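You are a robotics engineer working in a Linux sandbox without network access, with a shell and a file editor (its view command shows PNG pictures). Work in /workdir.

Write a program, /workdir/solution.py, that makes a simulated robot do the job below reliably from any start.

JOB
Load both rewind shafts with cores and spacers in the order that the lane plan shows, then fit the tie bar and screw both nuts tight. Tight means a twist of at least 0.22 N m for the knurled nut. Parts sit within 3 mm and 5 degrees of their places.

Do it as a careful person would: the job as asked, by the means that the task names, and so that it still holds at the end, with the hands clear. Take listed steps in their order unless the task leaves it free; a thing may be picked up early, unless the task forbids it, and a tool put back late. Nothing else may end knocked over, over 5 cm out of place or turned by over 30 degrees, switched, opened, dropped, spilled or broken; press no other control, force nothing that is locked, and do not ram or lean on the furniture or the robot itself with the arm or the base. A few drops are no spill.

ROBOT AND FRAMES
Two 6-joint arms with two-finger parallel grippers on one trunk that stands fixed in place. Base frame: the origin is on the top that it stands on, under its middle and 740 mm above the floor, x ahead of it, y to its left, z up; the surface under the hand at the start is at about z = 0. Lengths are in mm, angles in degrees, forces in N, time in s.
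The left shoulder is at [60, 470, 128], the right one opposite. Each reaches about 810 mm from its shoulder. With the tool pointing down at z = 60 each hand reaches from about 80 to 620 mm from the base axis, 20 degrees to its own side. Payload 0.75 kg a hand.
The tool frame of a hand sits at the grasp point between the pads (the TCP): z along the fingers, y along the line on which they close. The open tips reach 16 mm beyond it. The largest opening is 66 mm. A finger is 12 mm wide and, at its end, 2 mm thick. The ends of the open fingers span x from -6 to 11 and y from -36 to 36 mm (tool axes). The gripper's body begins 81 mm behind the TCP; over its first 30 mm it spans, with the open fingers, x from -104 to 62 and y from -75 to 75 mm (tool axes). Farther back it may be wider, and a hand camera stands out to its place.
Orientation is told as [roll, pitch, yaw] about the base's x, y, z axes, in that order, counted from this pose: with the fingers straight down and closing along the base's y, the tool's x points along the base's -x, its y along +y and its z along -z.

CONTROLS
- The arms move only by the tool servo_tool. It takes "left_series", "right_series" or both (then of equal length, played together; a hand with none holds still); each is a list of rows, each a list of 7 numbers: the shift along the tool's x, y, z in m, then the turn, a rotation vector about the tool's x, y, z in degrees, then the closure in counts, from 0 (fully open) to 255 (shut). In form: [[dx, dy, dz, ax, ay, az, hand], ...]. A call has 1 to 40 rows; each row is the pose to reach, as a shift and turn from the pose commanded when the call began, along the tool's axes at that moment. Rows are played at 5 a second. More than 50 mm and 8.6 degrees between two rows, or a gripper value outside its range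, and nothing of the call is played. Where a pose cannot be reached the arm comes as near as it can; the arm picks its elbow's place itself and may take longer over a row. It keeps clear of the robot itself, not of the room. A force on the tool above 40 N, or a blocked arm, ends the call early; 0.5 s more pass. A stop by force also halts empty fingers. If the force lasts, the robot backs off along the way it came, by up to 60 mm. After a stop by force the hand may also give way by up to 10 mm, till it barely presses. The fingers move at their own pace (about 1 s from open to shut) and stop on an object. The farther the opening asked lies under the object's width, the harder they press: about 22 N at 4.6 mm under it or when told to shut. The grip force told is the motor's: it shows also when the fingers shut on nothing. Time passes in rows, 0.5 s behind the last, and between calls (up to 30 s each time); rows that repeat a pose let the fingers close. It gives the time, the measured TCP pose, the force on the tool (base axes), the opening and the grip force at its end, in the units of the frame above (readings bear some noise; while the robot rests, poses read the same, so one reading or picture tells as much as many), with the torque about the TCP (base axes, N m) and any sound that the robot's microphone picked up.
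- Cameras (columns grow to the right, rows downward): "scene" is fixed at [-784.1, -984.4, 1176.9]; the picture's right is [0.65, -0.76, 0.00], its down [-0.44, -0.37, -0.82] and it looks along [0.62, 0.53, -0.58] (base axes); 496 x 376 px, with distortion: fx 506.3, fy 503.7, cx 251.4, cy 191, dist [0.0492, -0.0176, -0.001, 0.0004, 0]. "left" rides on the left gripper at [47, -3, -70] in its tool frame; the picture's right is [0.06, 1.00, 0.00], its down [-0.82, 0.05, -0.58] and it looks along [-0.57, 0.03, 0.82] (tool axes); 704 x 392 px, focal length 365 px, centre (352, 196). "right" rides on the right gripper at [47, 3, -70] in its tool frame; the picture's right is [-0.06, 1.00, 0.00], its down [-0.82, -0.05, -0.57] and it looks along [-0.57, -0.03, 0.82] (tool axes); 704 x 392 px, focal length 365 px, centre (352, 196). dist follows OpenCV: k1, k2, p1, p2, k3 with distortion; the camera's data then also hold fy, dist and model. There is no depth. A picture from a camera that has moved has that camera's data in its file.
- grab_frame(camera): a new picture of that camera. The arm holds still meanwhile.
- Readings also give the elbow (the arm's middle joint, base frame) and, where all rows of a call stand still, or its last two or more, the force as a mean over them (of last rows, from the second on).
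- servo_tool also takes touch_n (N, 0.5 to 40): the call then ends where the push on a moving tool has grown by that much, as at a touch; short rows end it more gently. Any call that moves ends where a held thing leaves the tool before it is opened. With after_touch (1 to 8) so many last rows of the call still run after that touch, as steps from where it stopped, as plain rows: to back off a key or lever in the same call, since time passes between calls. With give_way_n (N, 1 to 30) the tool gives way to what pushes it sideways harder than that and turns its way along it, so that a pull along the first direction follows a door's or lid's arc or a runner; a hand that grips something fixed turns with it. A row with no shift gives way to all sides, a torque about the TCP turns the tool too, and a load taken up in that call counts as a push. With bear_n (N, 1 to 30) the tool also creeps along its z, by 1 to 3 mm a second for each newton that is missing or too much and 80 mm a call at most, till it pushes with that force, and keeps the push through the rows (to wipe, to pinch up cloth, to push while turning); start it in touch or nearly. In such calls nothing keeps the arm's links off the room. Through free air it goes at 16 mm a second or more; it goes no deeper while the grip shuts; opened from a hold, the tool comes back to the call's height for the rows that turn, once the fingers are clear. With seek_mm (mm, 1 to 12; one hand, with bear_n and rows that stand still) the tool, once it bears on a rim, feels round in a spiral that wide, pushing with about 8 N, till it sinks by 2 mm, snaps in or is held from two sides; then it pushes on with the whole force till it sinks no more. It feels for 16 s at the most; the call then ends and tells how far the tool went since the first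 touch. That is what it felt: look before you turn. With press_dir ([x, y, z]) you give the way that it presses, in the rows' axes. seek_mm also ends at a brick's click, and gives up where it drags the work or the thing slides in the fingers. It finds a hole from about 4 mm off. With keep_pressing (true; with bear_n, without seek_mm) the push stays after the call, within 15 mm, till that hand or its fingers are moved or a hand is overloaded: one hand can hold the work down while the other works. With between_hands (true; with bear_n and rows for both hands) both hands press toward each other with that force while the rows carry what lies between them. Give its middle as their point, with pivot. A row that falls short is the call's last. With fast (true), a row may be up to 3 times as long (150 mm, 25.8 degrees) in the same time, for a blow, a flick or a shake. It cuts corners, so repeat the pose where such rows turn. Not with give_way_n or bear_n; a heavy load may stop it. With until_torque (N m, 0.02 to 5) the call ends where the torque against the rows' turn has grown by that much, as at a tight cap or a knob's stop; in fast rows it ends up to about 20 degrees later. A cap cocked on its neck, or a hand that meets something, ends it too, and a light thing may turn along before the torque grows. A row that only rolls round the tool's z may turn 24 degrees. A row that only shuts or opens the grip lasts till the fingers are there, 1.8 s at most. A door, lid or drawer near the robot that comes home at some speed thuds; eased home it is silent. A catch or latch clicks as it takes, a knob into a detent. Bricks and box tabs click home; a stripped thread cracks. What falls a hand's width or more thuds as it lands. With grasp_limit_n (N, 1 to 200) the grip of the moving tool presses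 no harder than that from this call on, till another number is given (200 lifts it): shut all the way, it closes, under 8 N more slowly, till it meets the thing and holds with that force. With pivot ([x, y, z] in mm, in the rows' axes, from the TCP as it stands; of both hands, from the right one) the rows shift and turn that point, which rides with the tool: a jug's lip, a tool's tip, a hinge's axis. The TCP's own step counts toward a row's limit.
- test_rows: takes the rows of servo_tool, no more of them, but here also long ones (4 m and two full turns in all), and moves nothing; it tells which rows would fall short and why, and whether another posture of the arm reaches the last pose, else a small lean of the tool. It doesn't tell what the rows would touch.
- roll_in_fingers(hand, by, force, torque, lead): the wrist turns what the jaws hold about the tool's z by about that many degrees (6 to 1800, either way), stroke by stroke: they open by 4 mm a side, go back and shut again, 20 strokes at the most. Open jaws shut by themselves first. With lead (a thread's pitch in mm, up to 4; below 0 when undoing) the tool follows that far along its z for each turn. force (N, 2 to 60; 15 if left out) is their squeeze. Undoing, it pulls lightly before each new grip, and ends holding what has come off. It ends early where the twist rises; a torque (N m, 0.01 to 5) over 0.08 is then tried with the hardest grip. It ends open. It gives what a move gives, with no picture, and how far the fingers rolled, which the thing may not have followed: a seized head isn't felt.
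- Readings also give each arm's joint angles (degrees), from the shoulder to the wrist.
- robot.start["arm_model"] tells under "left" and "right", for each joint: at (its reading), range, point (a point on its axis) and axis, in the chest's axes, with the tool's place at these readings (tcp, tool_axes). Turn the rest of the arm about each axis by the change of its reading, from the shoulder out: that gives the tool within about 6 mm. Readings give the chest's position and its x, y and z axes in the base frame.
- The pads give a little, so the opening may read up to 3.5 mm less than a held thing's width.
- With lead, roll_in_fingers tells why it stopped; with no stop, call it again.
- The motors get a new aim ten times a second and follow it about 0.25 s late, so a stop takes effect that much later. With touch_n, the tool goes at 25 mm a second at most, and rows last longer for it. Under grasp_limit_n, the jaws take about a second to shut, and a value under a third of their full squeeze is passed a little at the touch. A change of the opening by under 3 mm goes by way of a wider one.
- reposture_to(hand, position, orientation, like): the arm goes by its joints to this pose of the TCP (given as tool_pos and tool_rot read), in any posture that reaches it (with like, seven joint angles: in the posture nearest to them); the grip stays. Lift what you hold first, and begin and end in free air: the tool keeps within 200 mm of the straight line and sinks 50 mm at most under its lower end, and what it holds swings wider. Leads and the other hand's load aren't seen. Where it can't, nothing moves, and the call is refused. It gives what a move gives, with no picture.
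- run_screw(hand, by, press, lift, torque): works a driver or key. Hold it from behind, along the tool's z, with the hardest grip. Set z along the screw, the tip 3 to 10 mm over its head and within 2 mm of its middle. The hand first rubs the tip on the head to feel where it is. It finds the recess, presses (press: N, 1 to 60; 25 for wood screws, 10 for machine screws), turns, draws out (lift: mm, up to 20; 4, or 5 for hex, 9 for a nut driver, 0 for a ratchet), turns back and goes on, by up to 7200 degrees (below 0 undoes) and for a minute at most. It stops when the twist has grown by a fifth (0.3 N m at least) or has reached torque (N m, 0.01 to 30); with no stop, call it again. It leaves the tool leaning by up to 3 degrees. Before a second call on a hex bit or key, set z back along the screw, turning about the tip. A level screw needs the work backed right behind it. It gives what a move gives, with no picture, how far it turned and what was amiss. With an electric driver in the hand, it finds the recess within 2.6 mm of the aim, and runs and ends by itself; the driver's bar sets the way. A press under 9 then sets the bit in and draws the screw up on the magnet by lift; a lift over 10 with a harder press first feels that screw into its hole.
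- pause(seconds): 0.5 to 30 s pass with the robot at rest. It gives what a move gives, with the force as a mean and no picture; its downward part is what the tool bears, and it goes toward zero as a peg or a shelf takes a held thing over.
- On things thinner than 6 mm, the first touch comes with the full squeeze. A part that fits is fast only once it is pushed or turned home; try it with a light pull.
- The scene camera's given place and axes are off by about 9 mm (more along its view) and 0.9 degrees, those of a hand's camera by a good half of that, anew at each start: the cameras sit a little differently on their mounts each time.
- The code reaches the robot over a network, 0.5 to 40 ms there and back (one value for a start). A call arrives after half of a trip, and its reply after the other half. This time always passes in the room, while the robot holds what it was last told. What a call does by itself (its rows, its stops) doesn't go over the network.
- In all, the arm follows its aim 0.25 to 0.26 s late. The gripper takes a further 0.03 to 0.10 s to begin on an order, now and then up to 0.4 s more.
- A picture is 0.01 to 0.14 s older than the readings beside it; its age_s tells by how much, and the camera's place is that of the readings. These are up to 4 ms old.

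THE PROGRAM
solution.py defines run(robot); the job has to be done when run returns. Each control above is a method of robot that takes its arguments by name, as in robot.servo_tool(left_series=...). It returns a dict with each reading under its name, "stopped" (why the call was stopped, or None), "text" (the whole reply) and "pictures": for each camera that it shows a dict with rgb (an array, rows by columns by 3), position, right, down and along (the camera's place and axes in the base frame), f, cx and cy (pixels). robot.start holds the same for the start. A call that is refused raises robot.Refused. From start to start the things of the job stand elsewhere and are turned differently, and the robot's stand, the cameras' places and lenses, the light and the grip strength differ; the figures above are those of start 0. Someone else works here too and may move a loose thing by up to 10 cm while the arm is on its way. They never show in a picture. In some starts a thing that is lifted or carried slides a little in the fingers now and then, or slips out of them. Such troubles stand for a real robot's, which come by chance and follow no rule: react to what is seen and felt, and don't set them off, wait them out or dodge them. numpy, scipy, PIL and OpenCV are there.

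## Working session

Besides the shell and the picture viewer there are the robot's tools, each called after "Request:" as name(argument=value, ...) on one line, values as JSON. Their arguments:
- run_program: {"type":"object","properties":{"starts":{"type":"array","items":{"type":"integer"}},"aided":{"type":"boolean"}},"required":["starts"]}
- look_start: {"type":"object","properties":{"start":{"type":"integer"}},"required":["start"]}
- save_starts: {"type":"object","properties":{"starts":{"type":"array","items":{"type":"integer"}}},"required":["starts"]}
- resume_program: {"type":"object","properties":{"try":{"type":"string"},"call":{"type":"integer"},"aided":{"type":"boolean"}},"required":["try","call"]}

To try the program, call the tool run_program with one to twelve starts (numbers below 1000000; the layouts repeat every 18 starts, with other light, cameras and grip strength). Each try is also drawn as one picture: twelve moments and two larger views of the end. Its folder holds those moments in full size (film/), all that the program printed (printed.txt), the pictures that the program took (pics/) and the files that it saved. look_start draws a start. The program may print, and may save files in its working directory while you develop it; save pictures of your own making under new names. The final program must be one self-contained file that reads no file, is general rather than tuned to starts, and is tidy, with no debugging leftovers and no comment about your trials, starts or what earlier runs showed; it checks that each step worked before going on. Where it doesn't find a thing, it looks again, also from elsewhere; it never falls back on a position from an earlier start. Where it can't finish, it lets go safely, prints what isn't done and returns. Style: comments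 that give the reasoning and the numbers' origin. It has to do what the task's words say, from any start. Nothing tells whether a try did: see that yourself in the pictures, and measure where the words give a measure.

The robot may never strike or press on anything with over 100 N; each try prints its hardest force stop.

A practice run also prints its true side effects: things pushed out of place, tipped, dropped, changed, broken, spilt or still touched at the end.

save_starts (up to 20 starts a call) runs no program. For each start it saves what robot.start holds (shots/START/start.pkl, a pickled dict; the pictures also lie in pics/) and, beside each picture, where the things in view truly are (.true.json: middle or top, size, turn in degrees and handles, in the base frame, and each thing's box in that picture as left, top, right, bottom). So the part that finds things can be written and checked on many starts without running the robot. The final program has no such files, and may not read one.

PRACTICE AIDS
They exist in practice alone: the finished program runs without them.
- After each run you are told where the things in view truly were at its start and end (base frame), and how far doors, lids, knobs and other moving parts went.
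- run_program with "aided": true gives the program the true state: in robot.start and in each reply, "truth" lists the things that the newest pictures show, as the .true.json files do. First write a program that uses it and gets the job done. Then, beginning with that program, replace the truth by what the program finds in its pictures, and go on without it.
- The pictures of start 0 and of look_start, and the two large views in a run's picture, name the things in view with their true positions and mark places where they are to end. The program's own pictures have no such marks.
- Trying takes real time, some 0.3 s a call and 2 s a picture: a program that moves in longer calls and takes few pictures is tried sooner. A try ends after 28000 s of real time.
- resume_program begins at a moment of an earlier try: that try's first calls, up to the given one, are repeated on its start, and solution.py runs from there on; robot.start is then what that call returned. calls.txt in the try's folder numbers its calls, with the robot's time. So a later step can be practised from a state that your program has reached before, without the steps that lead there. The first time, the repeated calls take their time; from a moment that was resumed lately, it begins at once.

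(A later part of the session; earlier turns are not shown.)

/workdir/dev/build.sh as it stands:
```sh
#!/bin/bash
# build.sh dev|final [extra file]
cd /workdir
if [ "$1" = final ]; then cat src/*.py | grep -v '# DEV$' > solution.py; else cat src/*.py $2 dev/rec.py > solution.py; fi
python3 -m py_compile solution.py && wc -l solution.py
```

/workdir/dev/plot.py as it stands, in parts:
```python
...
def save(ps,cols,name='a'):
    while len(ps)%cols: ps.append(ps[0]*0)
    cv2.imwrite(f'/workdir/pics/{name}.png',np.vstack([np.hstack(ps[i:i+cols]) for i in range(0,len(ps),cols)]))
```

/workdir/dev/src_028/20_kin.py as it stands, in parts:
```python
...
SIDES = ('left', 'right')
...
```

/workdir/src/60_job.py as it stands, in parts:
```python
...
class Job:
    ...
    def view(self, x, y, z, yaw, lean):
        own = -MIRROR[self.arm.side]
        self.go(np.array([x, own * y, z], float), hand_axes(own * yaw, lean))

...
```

Request:
run_program(starts=[200,201,202,203,204,205,206,207,208,209,210,211])

```text
start 200: the program ran to its end; ended at 1126 s after 660 calls; force stops 0; side effects: none; picture: runs/043_start200/film.png
truly, at the start (base frame, mm): narrow core middle [90.0, -85.0, 8.0], turned -42.0 degrees; narrow spacer middle [249.0, -170.0, 8.0], turned -165.0 degrees; medium spacer middle [285.0, -388.0, 11.0], turned 67.0 degrees; medium core middle [59.0, 139.0, 11.0], turned 17.0 degrees; narrow core middle [246.0, -33.0, 8.0], turned -164.0 degrees; narrow spacer middle [360.0, -239.0, 8.0], turned -64.0 degrees; wide spacer middle [466.0, -214.0, 15.0], turned 58.0 degrees; wide core middle [231.0, 58.0, 15.0], turned -149.0 degrees; medium core middle [420.0, -391.0, 11.0], turned -73.0 degrees; medium spacer middle [457.0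, 324.0, 11.0], turned 112.0 degrees; tie bar middle [492.0, 96.0, 6.0], turned 104.0 degrees; knurled nut middle [301.0, 191.0, 9.0], turned -117.0 degrees; knurled nut middle [531.0, -78.0, 9.0], turned 65.0 degrees; leaflet middle [663.0, 230.0, 133.0], turned -90.0 degrees; lane plan middle [653.0, -308.0, 133.0], turned -87.0 degrees
truly, at the end (base frame, mm): narrow spacer middle [364.0, -78.0, 27.0], turned 179.0 degrees; medium spacer middle [364.0, -78.0, 112.0], turned 95.0 degrees; medium core middle [364.0, 38.0, 112.0], turned 42.0 degrees; narrow spacer middle [364.0, -78.0, 64.0], turned -50.0 degrees; wide spacer middle [364.0, 38.0, 86.0], turned 84.0 degrees; wide core middle [364.0, -78.0, 86.0], turned -175.0 degrees; medium core middle [364.0, -78.0, 46.0], turned -65.0 degrees; medium spacer middle [364.0, 38.0, 46.0], turned 107.0 degrees; tie bar middle [363.0, -19.0, 129.0], turned 90.0 degrees; knurled nut middle [364.0, 38.0, 143.0], turned 145.0 degrees; knurled nut middle [364.0, -78.0, 143.0], turned -32.0 degrees

start 201: the program ran to its end; ended at 1174 s after 686 calls; force stops 0; side effects: none; picture: runs/043_start201/film.png
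truly, at the start (base frame, mm): narrow core middle [207.0, 48.0, 8.0], turned 141.0 degrees; narrow spacer middle [357.0, -357.0, 8.0], turned -98.0 degrees; medium spacer middle [156.0, -71.0, 11.0], turned 137.0 degrees; medium core middle [85.0, 324.0, 11.0], turned -151.0 degrees; narrow core middle [391.0, 160.0, 8.0], turned 30.0 degrees; narrow spacer middle [508.0, -308.0, 8.0], turned 97.0 degrees; wide spacer middle [408.0, -205.0, 15.0], turned 37.0 degrees; wide core middle [372.0, 274.0, 15.0], turned 59.0 degrees; medium core middle [450.0, -10.0, 11.0], turned -87.0 degrees; medium spacer middle [459.0, 313.0, 11.0], turned 128.0 degrees; tie bar middle [263.0, -250.0, 6.0], turned 161.0 degrees; knurled nut middle [299.0, 286.0, 9.0], turned -128.0 degrees; knurled nut middle [464.0, 58.0, 9.0], turned -105.0 degrees; leaflet middle [632.0, 210.0, 133.0], turned -90.0 degrees
truly, at the end (base frame, mm): narrow core middle [364.0, 38.0, 27.0], turned 156.0 degrees; narrow spacer middle [364.0, -78.0, 27.0], turned -67.0 degrees; medium spacer middle [364.0, -78.0, 112.0], turned 113.0 degrees; medium core middle [364.0, -78.0, 46.0], turned -161.0 degrees; narrow core middle [364.0, 38.0, 64.0], turned 20.0 degrees; narrow spacer middle [364.0, -78.0, 64.0], turned 102.0 degrees; wide spacer middle [364.0, 38.0, 86.0], turned 59.0 degrees; wide core middle [364.0, -78.0, 86.0], turned 36.0 degrees; medium core middle [364.0, 38.0, 112.0], turned -33.0 degrees; medium spacer middle [364.0, 38.0, 46.0], turned 117.0 degrees; tie bar middle [363.0, -19.0, 129.0], turned -90.0 degrees; knurled nut middle [364.0, 38.0, 143.0], turned 125.0 degrees; knurled nut middle [364.0, -78.0, 144.0], turned 100.0 degrees

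start 202: the program ran to its end; ended at 1086 s after 638 calls; force stops 0; side effects: none; picture: runs/043_start202/film.png
truly, at the start (base frame, mm): narrow core middle [236.0, 249.0, 8.0], turned 151.0 degrees; narrow spacer middle [485.0, -108.0, 8.0], turned 130.0 degrees; medium spacer middle [188.0, -166.0, 11.0], turned 152.0 degrees; medium core middle [453.0, 308.0, 11.0], turned -9.0 degrees; narrow core middle [243.0, 63.0, 8.0], turned 59.0 degrees; narrow spacer middle [292.0, -203.0, 8.0], turned 12.0 degrees; wide spacer middle [366.0, -372.0, 15.0], turned -106.0 degrees; wide core middle [363.0, 367.0, 15.0], turned 90.0 degrees; medium core middle [249.0, -404.0, 11.0], turned 23.0 degrees; medium spacer middle [468.0, 217.0, 11.0], turned 100.0 degrees; tie bar middle [149.0, -41.0, 6.0], turned 15.0 degrees; knurled nut middle [472.0, 87.0, 9.0], turned -108.0 degrees; knurled nut middle [496.0, -286.0, 9.0], turned -96.0 degrees; lane plan middle [661.0, -224.0, 133.0], turned -89.0 degrees; leaflet middle [641.0, 217.0, 133.0], turned -95.0 degrees
truly, at the end (base frame, mm): narrow core middle [364.0, 38.0, 64.0], turned 132.0 degrees; narrow spacer middle [364.0, -78.0, 64.0], turned 125.0 degrees; medium spacer middle [364.0, -78.0, 112.0], turned 131.0 degrees; medium core middle [364.0, 38.0, 112.0], turned -14.0 degrees; narrow core middle [364.0, 38.0, 27.0], turned 79.0 degrees; narrow spacer middle [364.0, -78.0, 27.0], turned 30.0 degrees; wide spacer middle [364.0, 38.0, 86.0], turned -71.0 degrees; wide core middle [364.0, -78.0, 86.0], turned 47.0 degrees; medium core middle [364.0, -78.0, 46.0], turned 59.0 degrees; medium spacer middle [364.0, 38.0, 46.0], turned 95.0 degrees; tie bar middle [363.0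, -20.0, 129.0], turned 90.0 degrees; knurled nut middle [364.0, 38.0, 143.0], turned 174.0 degrees; knurled nut middle [364.0, -78.0, 143.0], turned 146.0 degrees

start 203: the program ran to its end; ended at 1034 s after 574 calls; force stops 0; side effects: none; picture: runs/043_start203/film.png
truly, at the start (base frame, mm): narrow core middle [72.0, -106.0, 8.0], turned 11.0 degrees; narrow spacer middle [249.0, -323.0, 8.0], turned -21.0 degrees; medium spacer middle [387.0, -297.0, 11.0], turned 81.0 degrees; medium core middle [423.0, 255.0, 11.0], turned 72.0 degrees; narrow spacer middle [258.0, -237.0, 8.0], turned 22.0 degrees; wide spacer middle [447.0, -376.0, 15.0], turned 169.0 degrees; wide core middle [268.0, 145.0, 15.0], turned 2.0 degrees; medium core middle [364.0, -455.0, 11.0], turned 110.0 degrees; medium spacer middle [490.0, 119.0, 11.0], turned -48.0 degrees; tie bar middle [499.0, -97.0, 6.0], turned 96.0 degrees; knurled nut middle [365.0, 139.0, 9.0], turned -7.0 degrees; knurled nut middle [456.0, -251.0, 9.0], turned 88.0 degrees; lane plan middle [622.0, -398.0, 133.0], turned -85.0 degrees; leaflet middle [666.0, 110.0, 133.0], turned -89.0 degrees
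truly, at the end (base frame, mm): narrow core middle [364.0, -62.0, 64.0], turned -16.0 degrees; narrow spacer middle [364.0, -178.0, 27.0], turned -21.0 degrees; medium spacer middle [364.0, -62.0, 46.0], turned 85.0 degrees; medium core middle [364.0, -62.0, 112.0], turned 42.0 degrees; narrow core middle [364.0, -62.0, 27.0], turned -20.0 degrees; narrow spacer middle [364.0, -178.0, 64.0], turned 71.0 degrees; wide spacer middle [364.0, -62.0, 86.0], turned -174.0 degrees; wide core middle [364.0, -178.0, 86.0], turned -30.0 degrees; medium core middle [364.0, -178.0, 46.0], turned 150.0 degrees; medium spacer middle [364.0, -178.0, 112.0], turned -112.0 degrees; tie bar middle [363.0, -121.0, 129.0], turned 90.0 degrees; knurled nut middle [364.0, -178.0, 143.0], turned -146.0 degrees; knurled nut middle [364.0, -62.0, 143.0], turned 103.0 degrees; lane plan middle [622.0, -398.0, 133.0], turned -85.0 degrees

start 204: the program ran to its end; ended at 1069 s after 624 calls; force stops 0; side effects: none; picture: runs/043_start204/film.png
truly, at the start (base frame, mm): narrow core middle [435.0, 193.0, 8.0], turned -4.0 degrees; narrow spacer middle [345.0, -165.0, 8.0], turned -2.0 degrees; medium spacer middle [262.0, -212.0, 11.0], turned -150.0 degrees; medium core middle [403.0, 457.0, 11.0], turned 12.0 degrees; narrow core middle [471.0, 94.0, 8.0], turned 164.0 degrees; narrow spacer middle [416.0, -327.0, 8.0], turned 51.0 degrees; wide spacer middle [495.0, 0.0, 15.0], turned 103.0 degrees; wide core middle [210.0, 103.0, 15.0], turned -82.0 degrees; medium core middle [246.0, -319.0, 11.0], turned -172.0 degrees; medium spacer middle [171.0, 187.0, 11.0], turned -136.0 degrees; tie bar middle [185.0, -42.0, 6.0], turned 70.0 degrees;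 knurled nut middle [373.0, 312.0, 9.0], turned -115.0 degrees; knurled nut middle [484.0, -190.0, 9.0], turned 132.0 degrees; leaflet middle [661.0, 213.0, 133.0], turned -91.0 degrees; lane plan middle [663.0, -210.0, 133.0], turned -90.0 degrees
truly, at the end (base frame, mm): narrow core middle [364.0, 88.0, 27.0], turned 18.0 degrees; narrow spacer middle [364.0, -28.0, 27.0], turned 15.0 degrees; medium spacer middle [364.0, -28.0, 112.0], turned -135.0 degrees; medium core middle [364.0, 88.0, 112.0], turned -35.0 degrees; narrow core middle [364.0, 88.0, 64.0], turned 160.0 degrees; narrow spacer middle [364.0, -28.0, 64.0], turned 62.0 degrees; wide spacer middle [364.0, 88.0, 86.0], turned 115.0 degrees; wide core middle [364.0, -28.0, 86.0], turned -106.0 degrees; medium core middle [364.0, -28.0, 46.0], turned -156.0 degrees; medium spacer middle [364.0, 88.0, 46.0], turned -116.0 degrees; tie bar middle [363.0, 30.0, 129.0], turned 90.0 degrees; knurled nut middle [364.0, 88.0, 143.0], turned 125.0 degrees; knurled nut middle [364.0, -28.0, 143.0], turned 19.0 degrees

start 205: the program ran to its end; ended at 1015 s after 559 calls; force stops 0; side effects: none; picture: runs/043_start205/film.png
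truly, at the start (base frame, mm): narrow core middle [269.0, 84.0, 8.0], turned -53.0 degrees; narrow spacer middle [401.0, -337.0, 8.0], turned 109.0 degrees; medium spacer middle [180.0, 86.0, 11.0], turned 138.0 degrees; medium core middle [493.0, 343.0, 11.0], turned -145.0 degrees; narrow core middle [310.0, 259.0, 8.0], turned -56.0 degrees; narrow spacer middle [356.0, -215.0, 8.0], turned 125.0 degrees; wide spacer middle [132.0, -296.0, 15.0], turned -59.0 degrees; wide core middle [445.0, 161.0, 15.0], turned 63.0 degrees; medium core middle [222.0, -386.0, 11.0], turned -80.0 degrees; medium spacer middle [497.0, 52.0, 11.0], turned -111.0 degrees; tie bar middle [185.0, -77.0, 6.0], turned 117.0 degrees; knurled nut middle [215.0, 257.0, 9.0], turned 79.0 degrees; knurled nut middle [456.0, -254.0, 9.0], turned 122.0 degrees; lane plan middle [667.0, -258.0, 133.0], turned -90.0 degrees; leaflet middle [663.0, 159.0, 133.0], turned -92.0 degrees
truly, at the end (base frame, mm): narrow core middle [364.0, 38.0, 64.0], turned 56.0 degrees; narrow spacer middle [364.0, -78.0, 27.0], turned 130.0 degrees; medium spacer middle [364.0, 38.0, 46.0], turned 166.0 degrees; medium core middle [364.0, 38.0, 112.0], turned -157.0 degrees; narrow core middle [364.0, 38.0, 27.0], turned -78.0 degrees; narrow spacer middle [364.0, -78.0, 64.0], turned 134.0 degrees; wide spacer middle [364.0, 38.0, 86.0], turned -89.0 degrees; wide core middle [364.0, -78.0, 86.0], turned 48.0 degrees; medium core middle [364.0, -78.0, 46.0], turned -50.0 degrees; medium spacer middle [363.0, -78.0, 112.0], turned -110.0 degrees; tie bar middle [363.0, -21.0, 129.0], turned 90.0 degrees; knurled nut middle [364.0, 38.0, 143.0], turned -9.0 degrees; knurled nut middle [364.0, -78.0, 143.0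], turned 7.0 degrees

start 206: the program ran to its end; ended at 1162 s after 658 calls; force stops 0; side effects: none; picture: runs/043_start206/film.png
truly, at the start (base frame, mm): narrow core middle [214.0, 268.0, 8.0], turned 73.0 degrees; narrow spacer middle [371.0, -277.0, 8.0], turned -28.0 degrees; medium spacer middle [310.0, -84.0, 11.0], turned 162.0 degrees; medium core middle [84.0, 166.0, 11.0], turned -38.0 degrees; narrow core middle [469.0, 360.0, 8.0], turned 2.0 degrees; narrow spacer middle [221.0, -240.0, 8.0], turned 26.0 degrees; wide spacer middle [333.0, -172.0, 15.0], turned 27.0 degrees; wide core middle [478.0, 474.0, 15.0], turned -142.0 degrees; medium core middle [516.0, -66.0, 11.0], turned 167.0 degrees; medium spacer middle [394.0, 297.0, 11.0], turned 9.0 degrees; tie bar middle [201.0, 49.0, 6.0], turned -72.0 degrees; knurled nut middle [476.0, 83.0, 9.0], turned 141.0 degrees; knurled nut middle [465.0, -145.0, 9.0], turned 130.0 degrees; leaflet middle [663.0, 280.0, 133.0], turned -88.0 degrees
truly, at the end (base frame, mm): narrow core middle [364.0, 138.0, 27.0], turned 83.0 degrees; narrow spacer middle [364.0, 22.0, 27.0], turned 1.0 degrees; medium spacer middle [364.0, 22.0, 112.0], turned 160.0 degrees; medium core middle [364.0, 22.0, 46.0], turned -18.0 degrees; narrow core middle [364.0, 138.0, 64.0], turned 2.0 degrees; narrow spacer middle [364.0, 22.0, 64.0], turned 31.0 degrees; wide spacer middle [364.0, 138.0, 86.0], turned 103.0 degrees; wide core middle [364.0, 22.0, 86.0], turned -171.0 degrees; medium core middle [364.0, 138.0, 112.0], turned -123.0 degrees; medium spacer middle [364.0, 138.0, 46.0], turned -8.0 degrees; tie bar middle [363.0, 81.0, 129.0], turned -90.0 degrees; knurled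 nut middle [364.0, 138.0, 143.0], turned 58.0 degrees; knurled nut middle [364.0, 22.0, 144.0], turned 48.0 degrees

start 207: the program ran to its end; ended at 1008 s after 547 calls; force stops 0; side effects: none; picture: runs/043_start207/film.png
truly, at the start (base frame, mm): narrow core middle [512.0, 122.0, 8.0], turned -80.0 degrees; narrow spacer middle [308.0, -443.0, 8.0], turned 99.0 degrees; medium spacer middle [278.0, 187.0, 11.0], turned -137.0 degrees; medium core middle [79.0, 177.0, 11.0], turned -51.0 degrees; narrow core middle [481.0, 44.0, 8.0], turned -67.0 degrees; narrow spacer middle [313.0, -350.0, 8.0], turned 108.0 degrees; wide spacer middle [172.0, -230.0, 15.0], turned -135.0 degrees; wide core middle [312.0, 307.0, 15.0], turned -71.0 degrees; medium core middle [183.0, -147.0, 11.0], turned -175.0 degrees; medium spacer middle [392.0, 301.0, 11.0], turned -174.0 degrees; tie bar middle [458.0, -173.0, 6.0], turned -87.0 degrees; knurled nut middle [474.0, 206.0, 9.0], turned 6.0 degrees; knurled nut middle [376.0, -206.0, 9.0], turned 97.0 degrees; leaflet middle [671.0, 231.0, 133.0], turned -90.0 degrees
truly, at the end (base frame, mm): medium spacer middle [364.0, 38.0, 46.0], turned -144.0 degrees; medium core middle [364.0, 38.0, 112.0], turned -6.0 degrees; narrow spacer middle [364.0, -78.0, 27.0], turned 132.0 degrees; wide spacer middle [364.0, 38.0, 86.0], turned -139.0 degrees; tie bar middle [363.0, -21.0, 129.0], turned -90.0 degrees; knurled nut middle [364.0, 38.0, 143.0], turned -89.0 degrees; lane plan middle [613.0, -331.0, 133.0], turned -85.0 degrees

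start 208: the program ran to its end; ended at 1076 s after 638 calls; force stops 0; side effects: none; picture: runs/043_start208/film.png
truly, at the start (base frame, mm): narrow core middle [168.0, 303.0, 8.0], turned -165.0 degrees; narrow spacer middle [75.0, -98.0, 8.0], turned -53.0 degrees; medium spacer middle [450.0, 17.0, 11.0], turned -42.0 degrees; medium core middle [425.0, 355.0, 11.0], turned 31.0 degrees; narrow core middle [248.0, 197.0, 8.0], turned 3.0 degrees; narrow spacer middle [204.0, -162.0, 8.0], turned 110.0 degrees; wide spacer middle [202.0, -28.0, 15.0], turned 68.0 degrees; wide core middle [256.0, 279.0, 15.0], turned 99.0 degrees; medium core middle [452.0, -126.0, 11.0], turned 167.0 degrees; medium spacer middle [418.0, 153.0, 11.0], turned -130.0 degrees; tie bar middle [102.0, 92.0, 6.0], turned -100.0 degrees; knurled nut middle [196.0, 77.0, 9.0], turned 165.0 degrees; knurled nut middle [345.0, -175.0, 9.0], turned -70.0 degrees; leaflet middle [615.0, 202.0, 133.0], turned -92.0 degrees
truly, at the end (base frame, mm): narrow core middle [314.0, 88.0, 27.0], turned -163.0 degrees; narrow spacer middle [314.0, -28.0, 64.0], turned 21.0 degrees; medium spacer middle [314.0, -28.0, 112.0], turned -57.0 degrees; medium core middle [314.0, 88.0, 112.0], turned 18.0 degrees; narrow core middle [314.0, 88.0, 64.0], turned 44.0 degrees; narrow spacer middle [314.0, -28.0, 27.0], turned 107.0 degrees; wide spacer middle [314.0, 88.0, 86.0], turned 51.0 degrees; wide core middle [314.0, -28.0, 86.0], turned 78.0 degrees; medium core middle [314.0, -28.0, 46.0], turned 175.0 degrees; medium spacer middle [314.0, 88.0, 46.0], turned -150.0 degrees; tie bar middle [313.0, 31.0, 129.0], turned -90.0 degrees; knurled nut middle [314.0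, 88.0, 143.0], turned 140.0 degrees; knurled nut middle [314.0, -28.0, 143.0], turned -168.0 degrees

start 209: the program ran to its end; ended at 1126 s after 631 calls; force stops 0; side effects: none; picture: runs/043_start209/film.png
truly, at the start (base frame, mm): narrow core middle [233.0, 125.0, 8.0], turned -104.0 degrees; narrow spacer middle [502.0, -164.0, 8.0], turned -52.0 degrees; medium spacer middle [362.0, -187.0, 11.0], turned 8.0 degrees; medium core middle [512.0, 147.0, 11.0], turned -56.0 degrees; narrow core middle [515.0, 288.0, 8.0], turned 44.0 degrees; narrow spacer middle [435.0, -281.0, 8.0], turned 98.0 degrees; wide spacer middle [252.0, -281.0, 15.0], turned 84.0 degrees; wide core middle [394.0, 152.0, 15.0], turned 147.0 degrees; medium core middle [332.0, -258.0, 11.0], turned 179.0 degrees; medium spacer middle [414.0, 285.0, 11.0], turned 68.0 degrees; tie bar middle [189.0, -93.0, 6.0], turned -115.0 degrees; knurled nut middle [455.0, 8.0, 9.0], turned -44.0 degrees; knurled nut middle [380.0, -385.0, 9.0], turned 33.0 degrees; lane plan middle [666.0, -268.0, 133.0], turned -89.0 degrees; leaflet middle [663.0, 230.0, 133.0], turned -90.0 degrees
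truly, at the end (base frame, mm): narrow core middle [364.0, 38.0, 27.0], turned -96.0 degrees; narrow spacer middle [364.0, -78.0, 27.0], turned -53.0 degrees; medium spacer middle [364.0, -78.0, 112.0], turned 0.0 degrees; medium core middle [364.0, 37.0, 112.0], turned -65.0 degrees; narrow core middle [364.0, 37.0, 64.0], turned 49.0 degrees; narrow spacer middle [364.0, -78.0, 64.0], turned 92.0 degrees; wide spacer middle [364.0, 38.0, 86.0], turned 94.0 degrees; wide core middle [364.0, -78.0, 86.0], turned 90.0 degrees; medium core middle [364.0, -78.0, 46.0], turned -173.0 degrees; medium spacer middle [364.0, 38.0, 46.0], turned 61.0 degrees; tie bar middle [363.0, -21.0, 129.0], turned -90.0 degrees; knurled nut middle [364.0, -78.0, 143.0], turned 138.0 degrees; knurled nut middle [364.0, 38.0, 143.0], turned -4.0 degrees

start 210: the program ran to its end; ended at 1001 s after 559 calls; force stops 0; side effects: none; picture: runs/043_start210/film.png
truly, at the start (base frame, mm): narrow core middle [184.0, -11.0, 8.0], turned 62.0 degrees; narrow spacer middle [213.0, -479.0, 8.0], turned -95.0 degrees; medium core middle [454.0, 272.0, 11.0], turned 171.0 degrees; narrow core middle [378.0, 117.0, 8.0], turned -69.0 degrees; narrow spacer middle [442.0, -301.0, 8.0], turned -161.0 degrees; wide spacer middle [477.0, -149.0, 15.0], turned -109.0 degrees; wide core middle [318.0, 290.0, 15.0], turned 58.0 degrees; medium core middle [268.0, -255.0, 11.0], turned 177.0 degrees; medium spacer middle [495.0, 26.0, 11.0], turned 76.0 degrees; tie bar middle [129.0, -171.0, 6.0], turned -122.0 degrees; knurled nut middle [285.0, 21.0, 9.0], turned 17.0 degrees; knurled nut middle [475.0, -384.0, 9.0], turned 136.0 degrees; leaflet middle [667.0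, 76.0, 133.0], turned -90.0 degrees
truly, at the end (base frame, mm): narrow core middle [364.0, -62.0, 27.0], turned 35.0 degrees; narrow spacer middle [364.0, -178.0, 64.0], turned -31.0 degrees; medium spacer middle [364.0, -62.0, 46.0], turned -89.0 degrees; medium core middle [364.0, -62.0, 112.0], turned 142.0 degrees; narrow core middle [364.0, -62.0, 64.0], turned -76.0 degrees; narrow spacer middle [364.0, -178.0, 27.0], turned -164.0 degrees; wide spacer middle [364.0, -62.0, 86.0], turned -105.0 degrees; wide core middle [364.0, -178.0, 86.0], turned -10.0 degrees; medium core middle [364.0, -178.0, 46.0], turned -151.0 degrees; medium spacer middle [363.0, -178.0, 112.0], turned 70.0 degrees; tie bar middle [363.0, -120.0, 129.0], turned -90.0 degrees; knurled nut middle [364.0, -178.0, 143.0], turned -160.0 degrees; knurled nut middle [364.0, -62.0, 143.0], turned 51.0 degrees; lane plan middle [652.0, -432.0, 133.0], turned -90.0 degrees

start 211: the program ran to its end; ended at 1171 s after 681 calls; force stops 0; side effects: none; picture: runs/043_start211/film.png
truly, at the start (base frame, mm): narrow core middle [446.0, -36.0, 8.0], turned -126.0 degrees; narrow spacer middle [214.0, -166.0, 8.0], turned 124.0 degrees; medium spacer middle [361.0, -370.0, 11.0], turned -123.0 degrees; medium core middle [215.0, 291.0, 11.0], turned -13.0 degrees; narrow core middle [293.0, 278.0, 8.0], turned 105.0 degrees; narrow spacer middle [59.0, -203.0, 8.0], turned -175.0 degrees; wide spacer middle [369.0, -237.0, 15.0], turned 96.0 degrees; wide core middle [434.0, 103.0, 15.0], turned 159.0 degrees; medium core middle [445.0, -190.0, 11.0], turned -31.0 degrees; medium spacer middle [422.0, 262.0, 11.0], turned 161.0 degrees; tie bar middle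 [137.0, 55.0, 6.0], turned -119.0 degrees; knurled nut middle [99.0, 338.0, 9.0], turned 107.0 degrees; knurled nut middle [355.0, -149.0, 9.0], turned 37.0 degrees; leaflet middle [609.0, 255.0, 133.0], turned -93.0 degrees; lane plan middle [602.0, -186.0, 133.0], turned -90.0 degrees
truly, at the end (base frame, mm): narrow core middle [314.0, 87.0, 64.0], turned -110.0 degrees; narrow spacer middle [314.0, -28.0, 27.0], turned 125.0 degrees; medium spacer middle [314.0, -28.0, 112.0], turned -76.0 degrees; medium core middle [314.0, 88.0, 112.0], turned -22.0 degrees; narrow core middle [314.0, 88.0, 27.0], turned 89.0 degrees; narrow spacer middle [314.0, -28.0, 64.0], turned 160.0 degrees; wide spacer middle [314.0, 88.0, 86.0], turned 126.0 degrees; wide core middle [314.0, -28.0, 86.0], turned 134.0 degrees; medium core middle [314.0, -28.0, 46.0], turned -15.0 degrees; medium spacer middle [314.0, 88.0, 46.0], turned 145.0 degrees; tie bar middle [313.0, 30.0, 129.0], turned -90.0 degrees; knurled nut middle [314.0, -28.0, 143.0], turned -87.0 degrees; knurled nut middle [314.0, 88.0, 143.0], turned 93.0 degrees
```

```bash
cd /workdir && cp solution.py dev/final_043.py && for d in runs/043_*; do echo "$d: [$(cat $d/printed.txt | tr '\n' ' ' | cut -c1-300)]"; done; ls runs/043_start207/film; tail -5 runs/043_start207/calls.txt | cut -c1-300; ls runs/043_start207/pics | tail
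```

```text
runs/043_start200: []
runs/043_start201: []
runs/043_start202: []
runs/043_start203: []
runs/043_start204: []
runs/043_start205: []
runs/043_start206: []
runs/043_start207: []
runs/043_start208: []
runs/043_start209: []
runs/043_start210: []
runs/043_start211: []
00_0s.png
01_34s.png
02_71s.png
03_120s.png
04_176s.png
05_250s.png
06_314s.png
07_436s.png
08_608s.png
09_748s.png
10_878s.png
11_1008s.png
543 999.1 s servo_tool
544 999.9 s servo_tool
545 1001.4 s servo_tool
546 1003.2 s servo_tool
547 1008.0 s servo_tool
370_left.json
370_left.png
375_left.json
375_left.png
474_right.json
474_right.png
482_right.json
482_right.png
486_right.json
486_right.png
```

View /workdir/runs/043_start207/film.png

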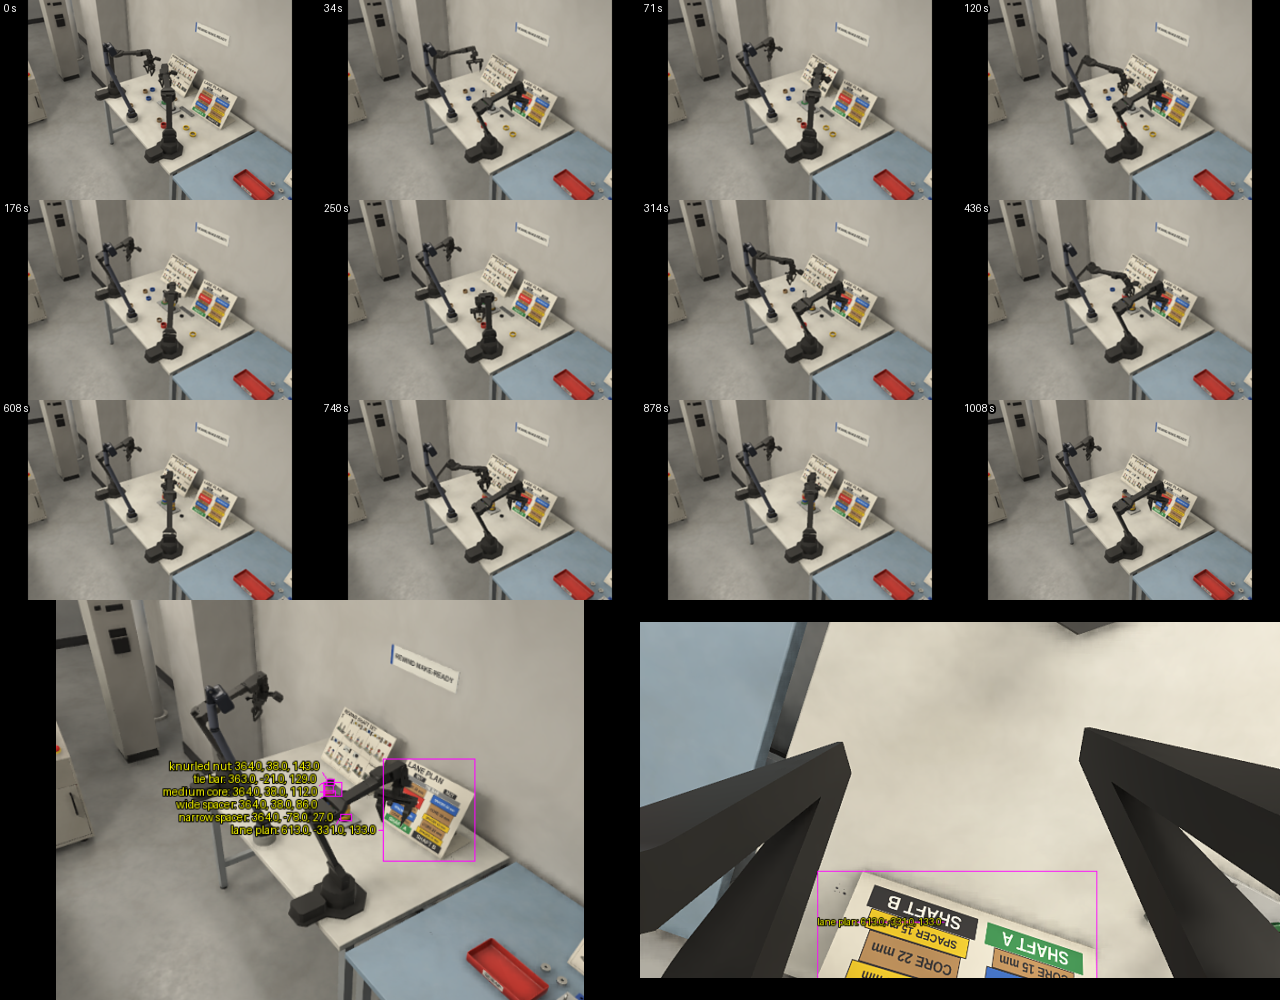

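```bash
cd /workdir && ls runs/043_start207/pics/*.png | tail -14 && python3 - <<'E'
from PIL import Image
import glob
p=sorted(glob.glob('runs/043_start207/pics/*.png'))
sel=p[-14:]
ims=[Image.open(f).resize((469,261)) for f in sel]
f1=Image.open('runs/043_start207/film/10_878s.png'); f2=Image.open('runs/043_start207/film/11_1008s.png')
print(f1.size)
W=Image.new('RGB',(469*3,261*5))
for i,im in enumerate(ims): W.paste(im,((i%3)*469,(i//3)*261))
w,h=f2.size
W.paste(f2.crop((int(w*.4),int(h*.4),int(w*.75),int(h*.66))).resize((469,261)),(2*469,4*261))
W.save('/tmp/v207.png')
E
```

```text
runs/043_start207/pics/332_left.png
runs/043_start207/pics/334_left.png
runs/043_start207/pics/340_left.png
runs/043_start207/pics/345_right.png
runs/043_start207/pics/350_right.png
runs/043_start207/pics/353_right.png
runs/043_start207/pics/356_right.png
runs/043_start207/pics/359_right.png
runs/043_start207/pics/364_left.png
runs/043_start207/pics/370_left.png
runs/043_start207/pics/375_left.png
runs/043_start207/pics/474_right.png
runs/043_start207/pics/482_right.png
runs/043_start207/pics/486_right.png
(640, 400)
```

View /tmp/v207.png

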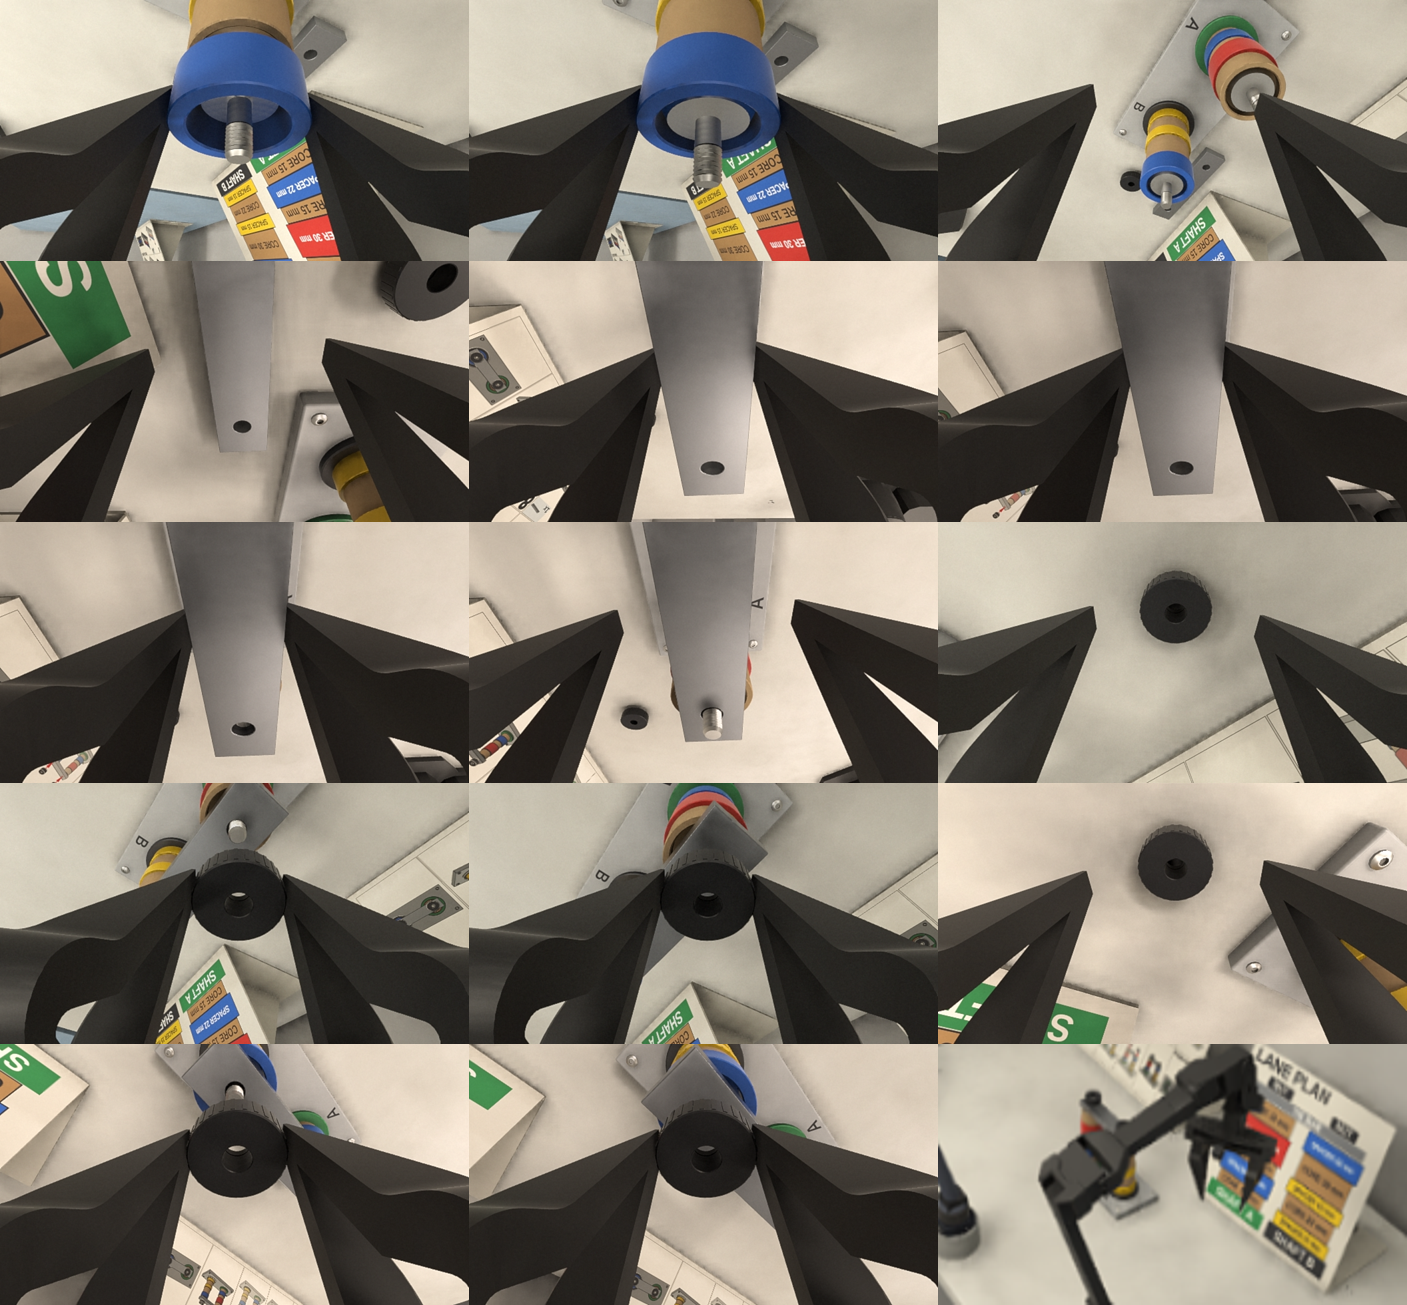

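```bash
cd /workdir && sed -n '484,548p' runs/043_start207/calls.txt | tr '\n' ';' | sed 's/ s servo_tool//g'; echo; cat dev/rec.py | head -70; cat dev/resume.py
```

```text
484 934.2;485 934.9;486 935.6;487 936.4;488 937.1;489 937.8;490 938.6;491 939.3;492 940.1;493 940.9;494 941.6;495 942.4;496 943.1;497 943.9;498 944.6;499 945.3;500 946.1;501 946.8;502 947.5;503 948.2;504 949.0;505 949.7;506 950.4;507 951.2;508 951.9;509 952.7;510 953.5;511 954.2;512 954.9;513 955.6;514 956.4;515 958.5;516 960.0;517 961.4;518 964.1;519 964.9;520 965.6;521 966.3;522 967.0;523 967.8;524 970.3;525 973.7;526 976.8;527 981.2;528 982.8;529 984.8;530 986.3;531 987.7;532 989.0;533 991.7;534 992.5;535 993.2;536 993.9;537 994.8;538 995.5;539 996.2;540 997.0;541 997.7;542 998.4;543 999.1;544 999.9;545 1001.4;546 1003.2;547 1008.0;


# ---- development recorder ----
import pickle, contextlib, traceback, time, sys, builtins
LOG = []
class Rec:
    def __init__(s, robot): s.r = robot; s.start = robot.start; s.Refused = robot.Refused; LOG.append(('start', {}, robot.start))
    def __getattr__(s, n):
        f = getattr(s.r, n)
        def g(**k):
            r = f(**k); LOG.append((n, k, r)); return r
        return g
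np.set_printoptions(precision=2, suppress=True, linewidth=200)
_out = None
def dbg(*a):
    global _out
    _out = _out or open('out.txt', 'w')
    t = next((r['time_s'] for n, k, r in LOG[::-1] if 'time_s' in r), 0)
    builtins.print(f'[{len(LOG)-1} {t:.0f}s]', *[np.round(x, 2) if isinstance(x, float) else x for x in a], file=_out, flush=True)
_run = run
def run(robot):
    t0 = time.time(); c0 = time.process_time()
    try: _run(Rec(robot))
    except BaseException:
        dbg(traceback.format_exc()); raise
    finally:
        pickle.dump(LOG, open('log.pkl', 'wb')); dbg('real', time.time() - t0, 'cpu', time.process_time() - c0)
def job_state(job):
    w = job.world
    return dict(err={k: (e.given_mount, e.values) for k, e in w.errors.items()}, fingers=w.fingers, tips=w.fingertips,
        things=[(t.place, t.there, [(s.side, s.q, {ROUNDS.index(k): tuple(f) for k, f in s.fits.items()}) for s in t.sightings]) for t in w.things],
        collars={k: w.things.index(t) for k, t in w.collars.items()}, arm=job.arms.index(job.arm), call=len(LOG) - 1,
        arms=[{k: np.copy(getattr(a, k)) for k in ('extra_lag', 'heading', 'command')} for a in job.arms])
def restore(job, S):
    w = job.world; w.errors = {k: ArmErrors(k, *m, v) for k, (m, v) in S['err'].items()}; w.fingers = S['fingers']; w.fingertips = S['tips']; w.things = []
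    for place, there, ss in S['things']:
        t = Thing(); w.things.append(t)
        for side, q, fits in ss: t.add(Sighting(side, q, {ROUNDS[k]: Fit(*f) for k, f in fits.items()}), place)
        t.there = there
    w.collars = {k: w.things[i] for k, i in S['collars'].items()}; job.arm = job.arms[S['arm']]
    for a, d in zip(job.arms, S['arms']): a.__dict__.update(d)
#!/usr/bin/env python3
"""resume.py state.pkl body.py -> builds solution.py whose run() restores the state and runs the body (def body(job))"""
import sys, pickle, base64, zlib, os
raw=open(sys.argv[1],'rb').read()
open('/workdir/dev/_extra.py','w').write(open(sys.argv[2]).read()+f'''
def run(robot):
    import base64, zlib
    S = pickle.loads(zlib.decompress(base64.b64decode({base64.b64encode(zlib.compress(raw))!r})))
    fake = dict(position=np.zeros(3), right=X, down=Y, along=Z)
    robot.start = dict(robot.start, pictures={{side: fake for side in SIDES}})
    job = Job(robot); restore(job, S); body(job)
''')
os.system('/workdir/dev/build.sh dev dev/_extra.py'); print('call', pickle.loads(raw)['call'])
```

```bash
cd /workdir && cat > dev/_probe.py <<'E'

def run(robot):
    fake = dict(position=np.zeros(3), right=X, down=Y, along=Z)
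    robot.start = dict(robot.start, pictures={side: fake for side in SIDES})
    job = Job(robot); job.arm = job.arms[0]
    job.view(200, 0, 215, 0, 15)
    r = robot.grab_frame(camera='left')
    for t in r.get('truth', []): print(t['name'], t['centre'], t.get('tilt'))
E
dev/build.sh dev dev/_probe.py
```

```text
1559 solution.py
```

Request:
resume_program(try="043_start207", call=547, aided=true)

```text
start 207: the program ran to its end; ended at 1013 s after 2 calls; force stops 0; side effects: none; picture: runs/044_start207/film.png
truly, at the start (base frame, mm): narrow core middle [512.0, 122.0, 8.0], turned -80.0 degrees; narrow spacer middle [308.0, -443.0, 8.0], turned 99.0 degrees; medium spacer middle [278.0, 187.0, 11.0], turned -137.0 degrees; medium core middle [79.0, 177.0, 11.0], turned -51.0 degrees; narrow core middle [481.0, 44.0, 8.0], turned -67.0 degrees; narrow spacer middle [313.0, -350.0, 8.0], turned 108.0 degrees; wide spacer middle [172.0, -230.0, 15.0], turned -135.0 degrees; wide core middle [312.0, 307.0, 15.0], turned -71.0 degrees; medium core middle [183.0, -147.0, 11.0], turned -175.0 degrees; medium spacer middle [392.0, 301.0, 11.0], turned -174.0 degrees; tie bar middle [458.0, -173.0, 6.0], turned -87.0 degrees; knurled nut middle [474.0, 206.0, 9.0], turned 6.0 degrees; knurled nut middle [376.0, -206.0, 9.0], turned 97.0 degrees; leaflet middle [671.0, 231.0, 133.0], turned -90.0 degrees
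truly, at the end (base frame, mm): narrow core middle [364.0, 38.0, 27.0], turned -98.0 degrees; narrow spacer middle [364.0, -78.0, 64.0], turned 146.0 degrees; medium spacer middle [364.0, 38.0, 46.0], turned -144.0 degrees; medium core middle [364.0, 38.0, 112.0], turned -6.0 degrees; narrow core middle [364.0, 38.0, 64.0], turned -103.0 degrees; narrow spacer middle [364.0, -78.0, 27.0], turned 132.0 degrees; wide spacer middle [364.0, 38.0, 86.0], turned -139.0 degrees; wide core middle [364.0, -78.0, 86.0], turned -133.0 degrees; medium core middle [364.0, -78.0, 46.0], turned 170.0 degrees; medium spacer middle [364.0, -78.0, 112.0], turned 153.0 degrees; tie bar middle [363.0, -21.0, 129.0], turned -90.0 degrees; knurled nut middle [364.0, 38.0, 143.0], turned -89.0 degrees; knurled nut middle [364.0, -78.0, 143.0], turned 6.0 degrees; lane plan middle [613.0, -331.0, 133.0], turned -85.0 degrees
narrow core [364.0, 38.0, 27.0] 0
narrow spacer [364.0, -78.0, 64.0] 0
medium spacer [364.0, 38.0, 46.0] 0
medium core [364.0, 38.0, 112.0] 0
narrow core [364.0, 38.0, 64.0] 0
narrow spacer [364.0, -78.0, 27.0] 0
wide spacer [364.0, 38.0, 86.0] 0
wide core [364.0, -78.0, 86.0] 0
medium core [364.0, -78.0, 46.0] 0
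medium spacer [364.0, -78.0, 112.0] 0
tie bar [363.0, -21.0, 129.0] 0
knurled nut [364.0, 38.0, 143.0] 0
knurled nut [364.0, -78.0, 143.0] 0
lane plan [613.0, -331.0, 133.0] 0
```

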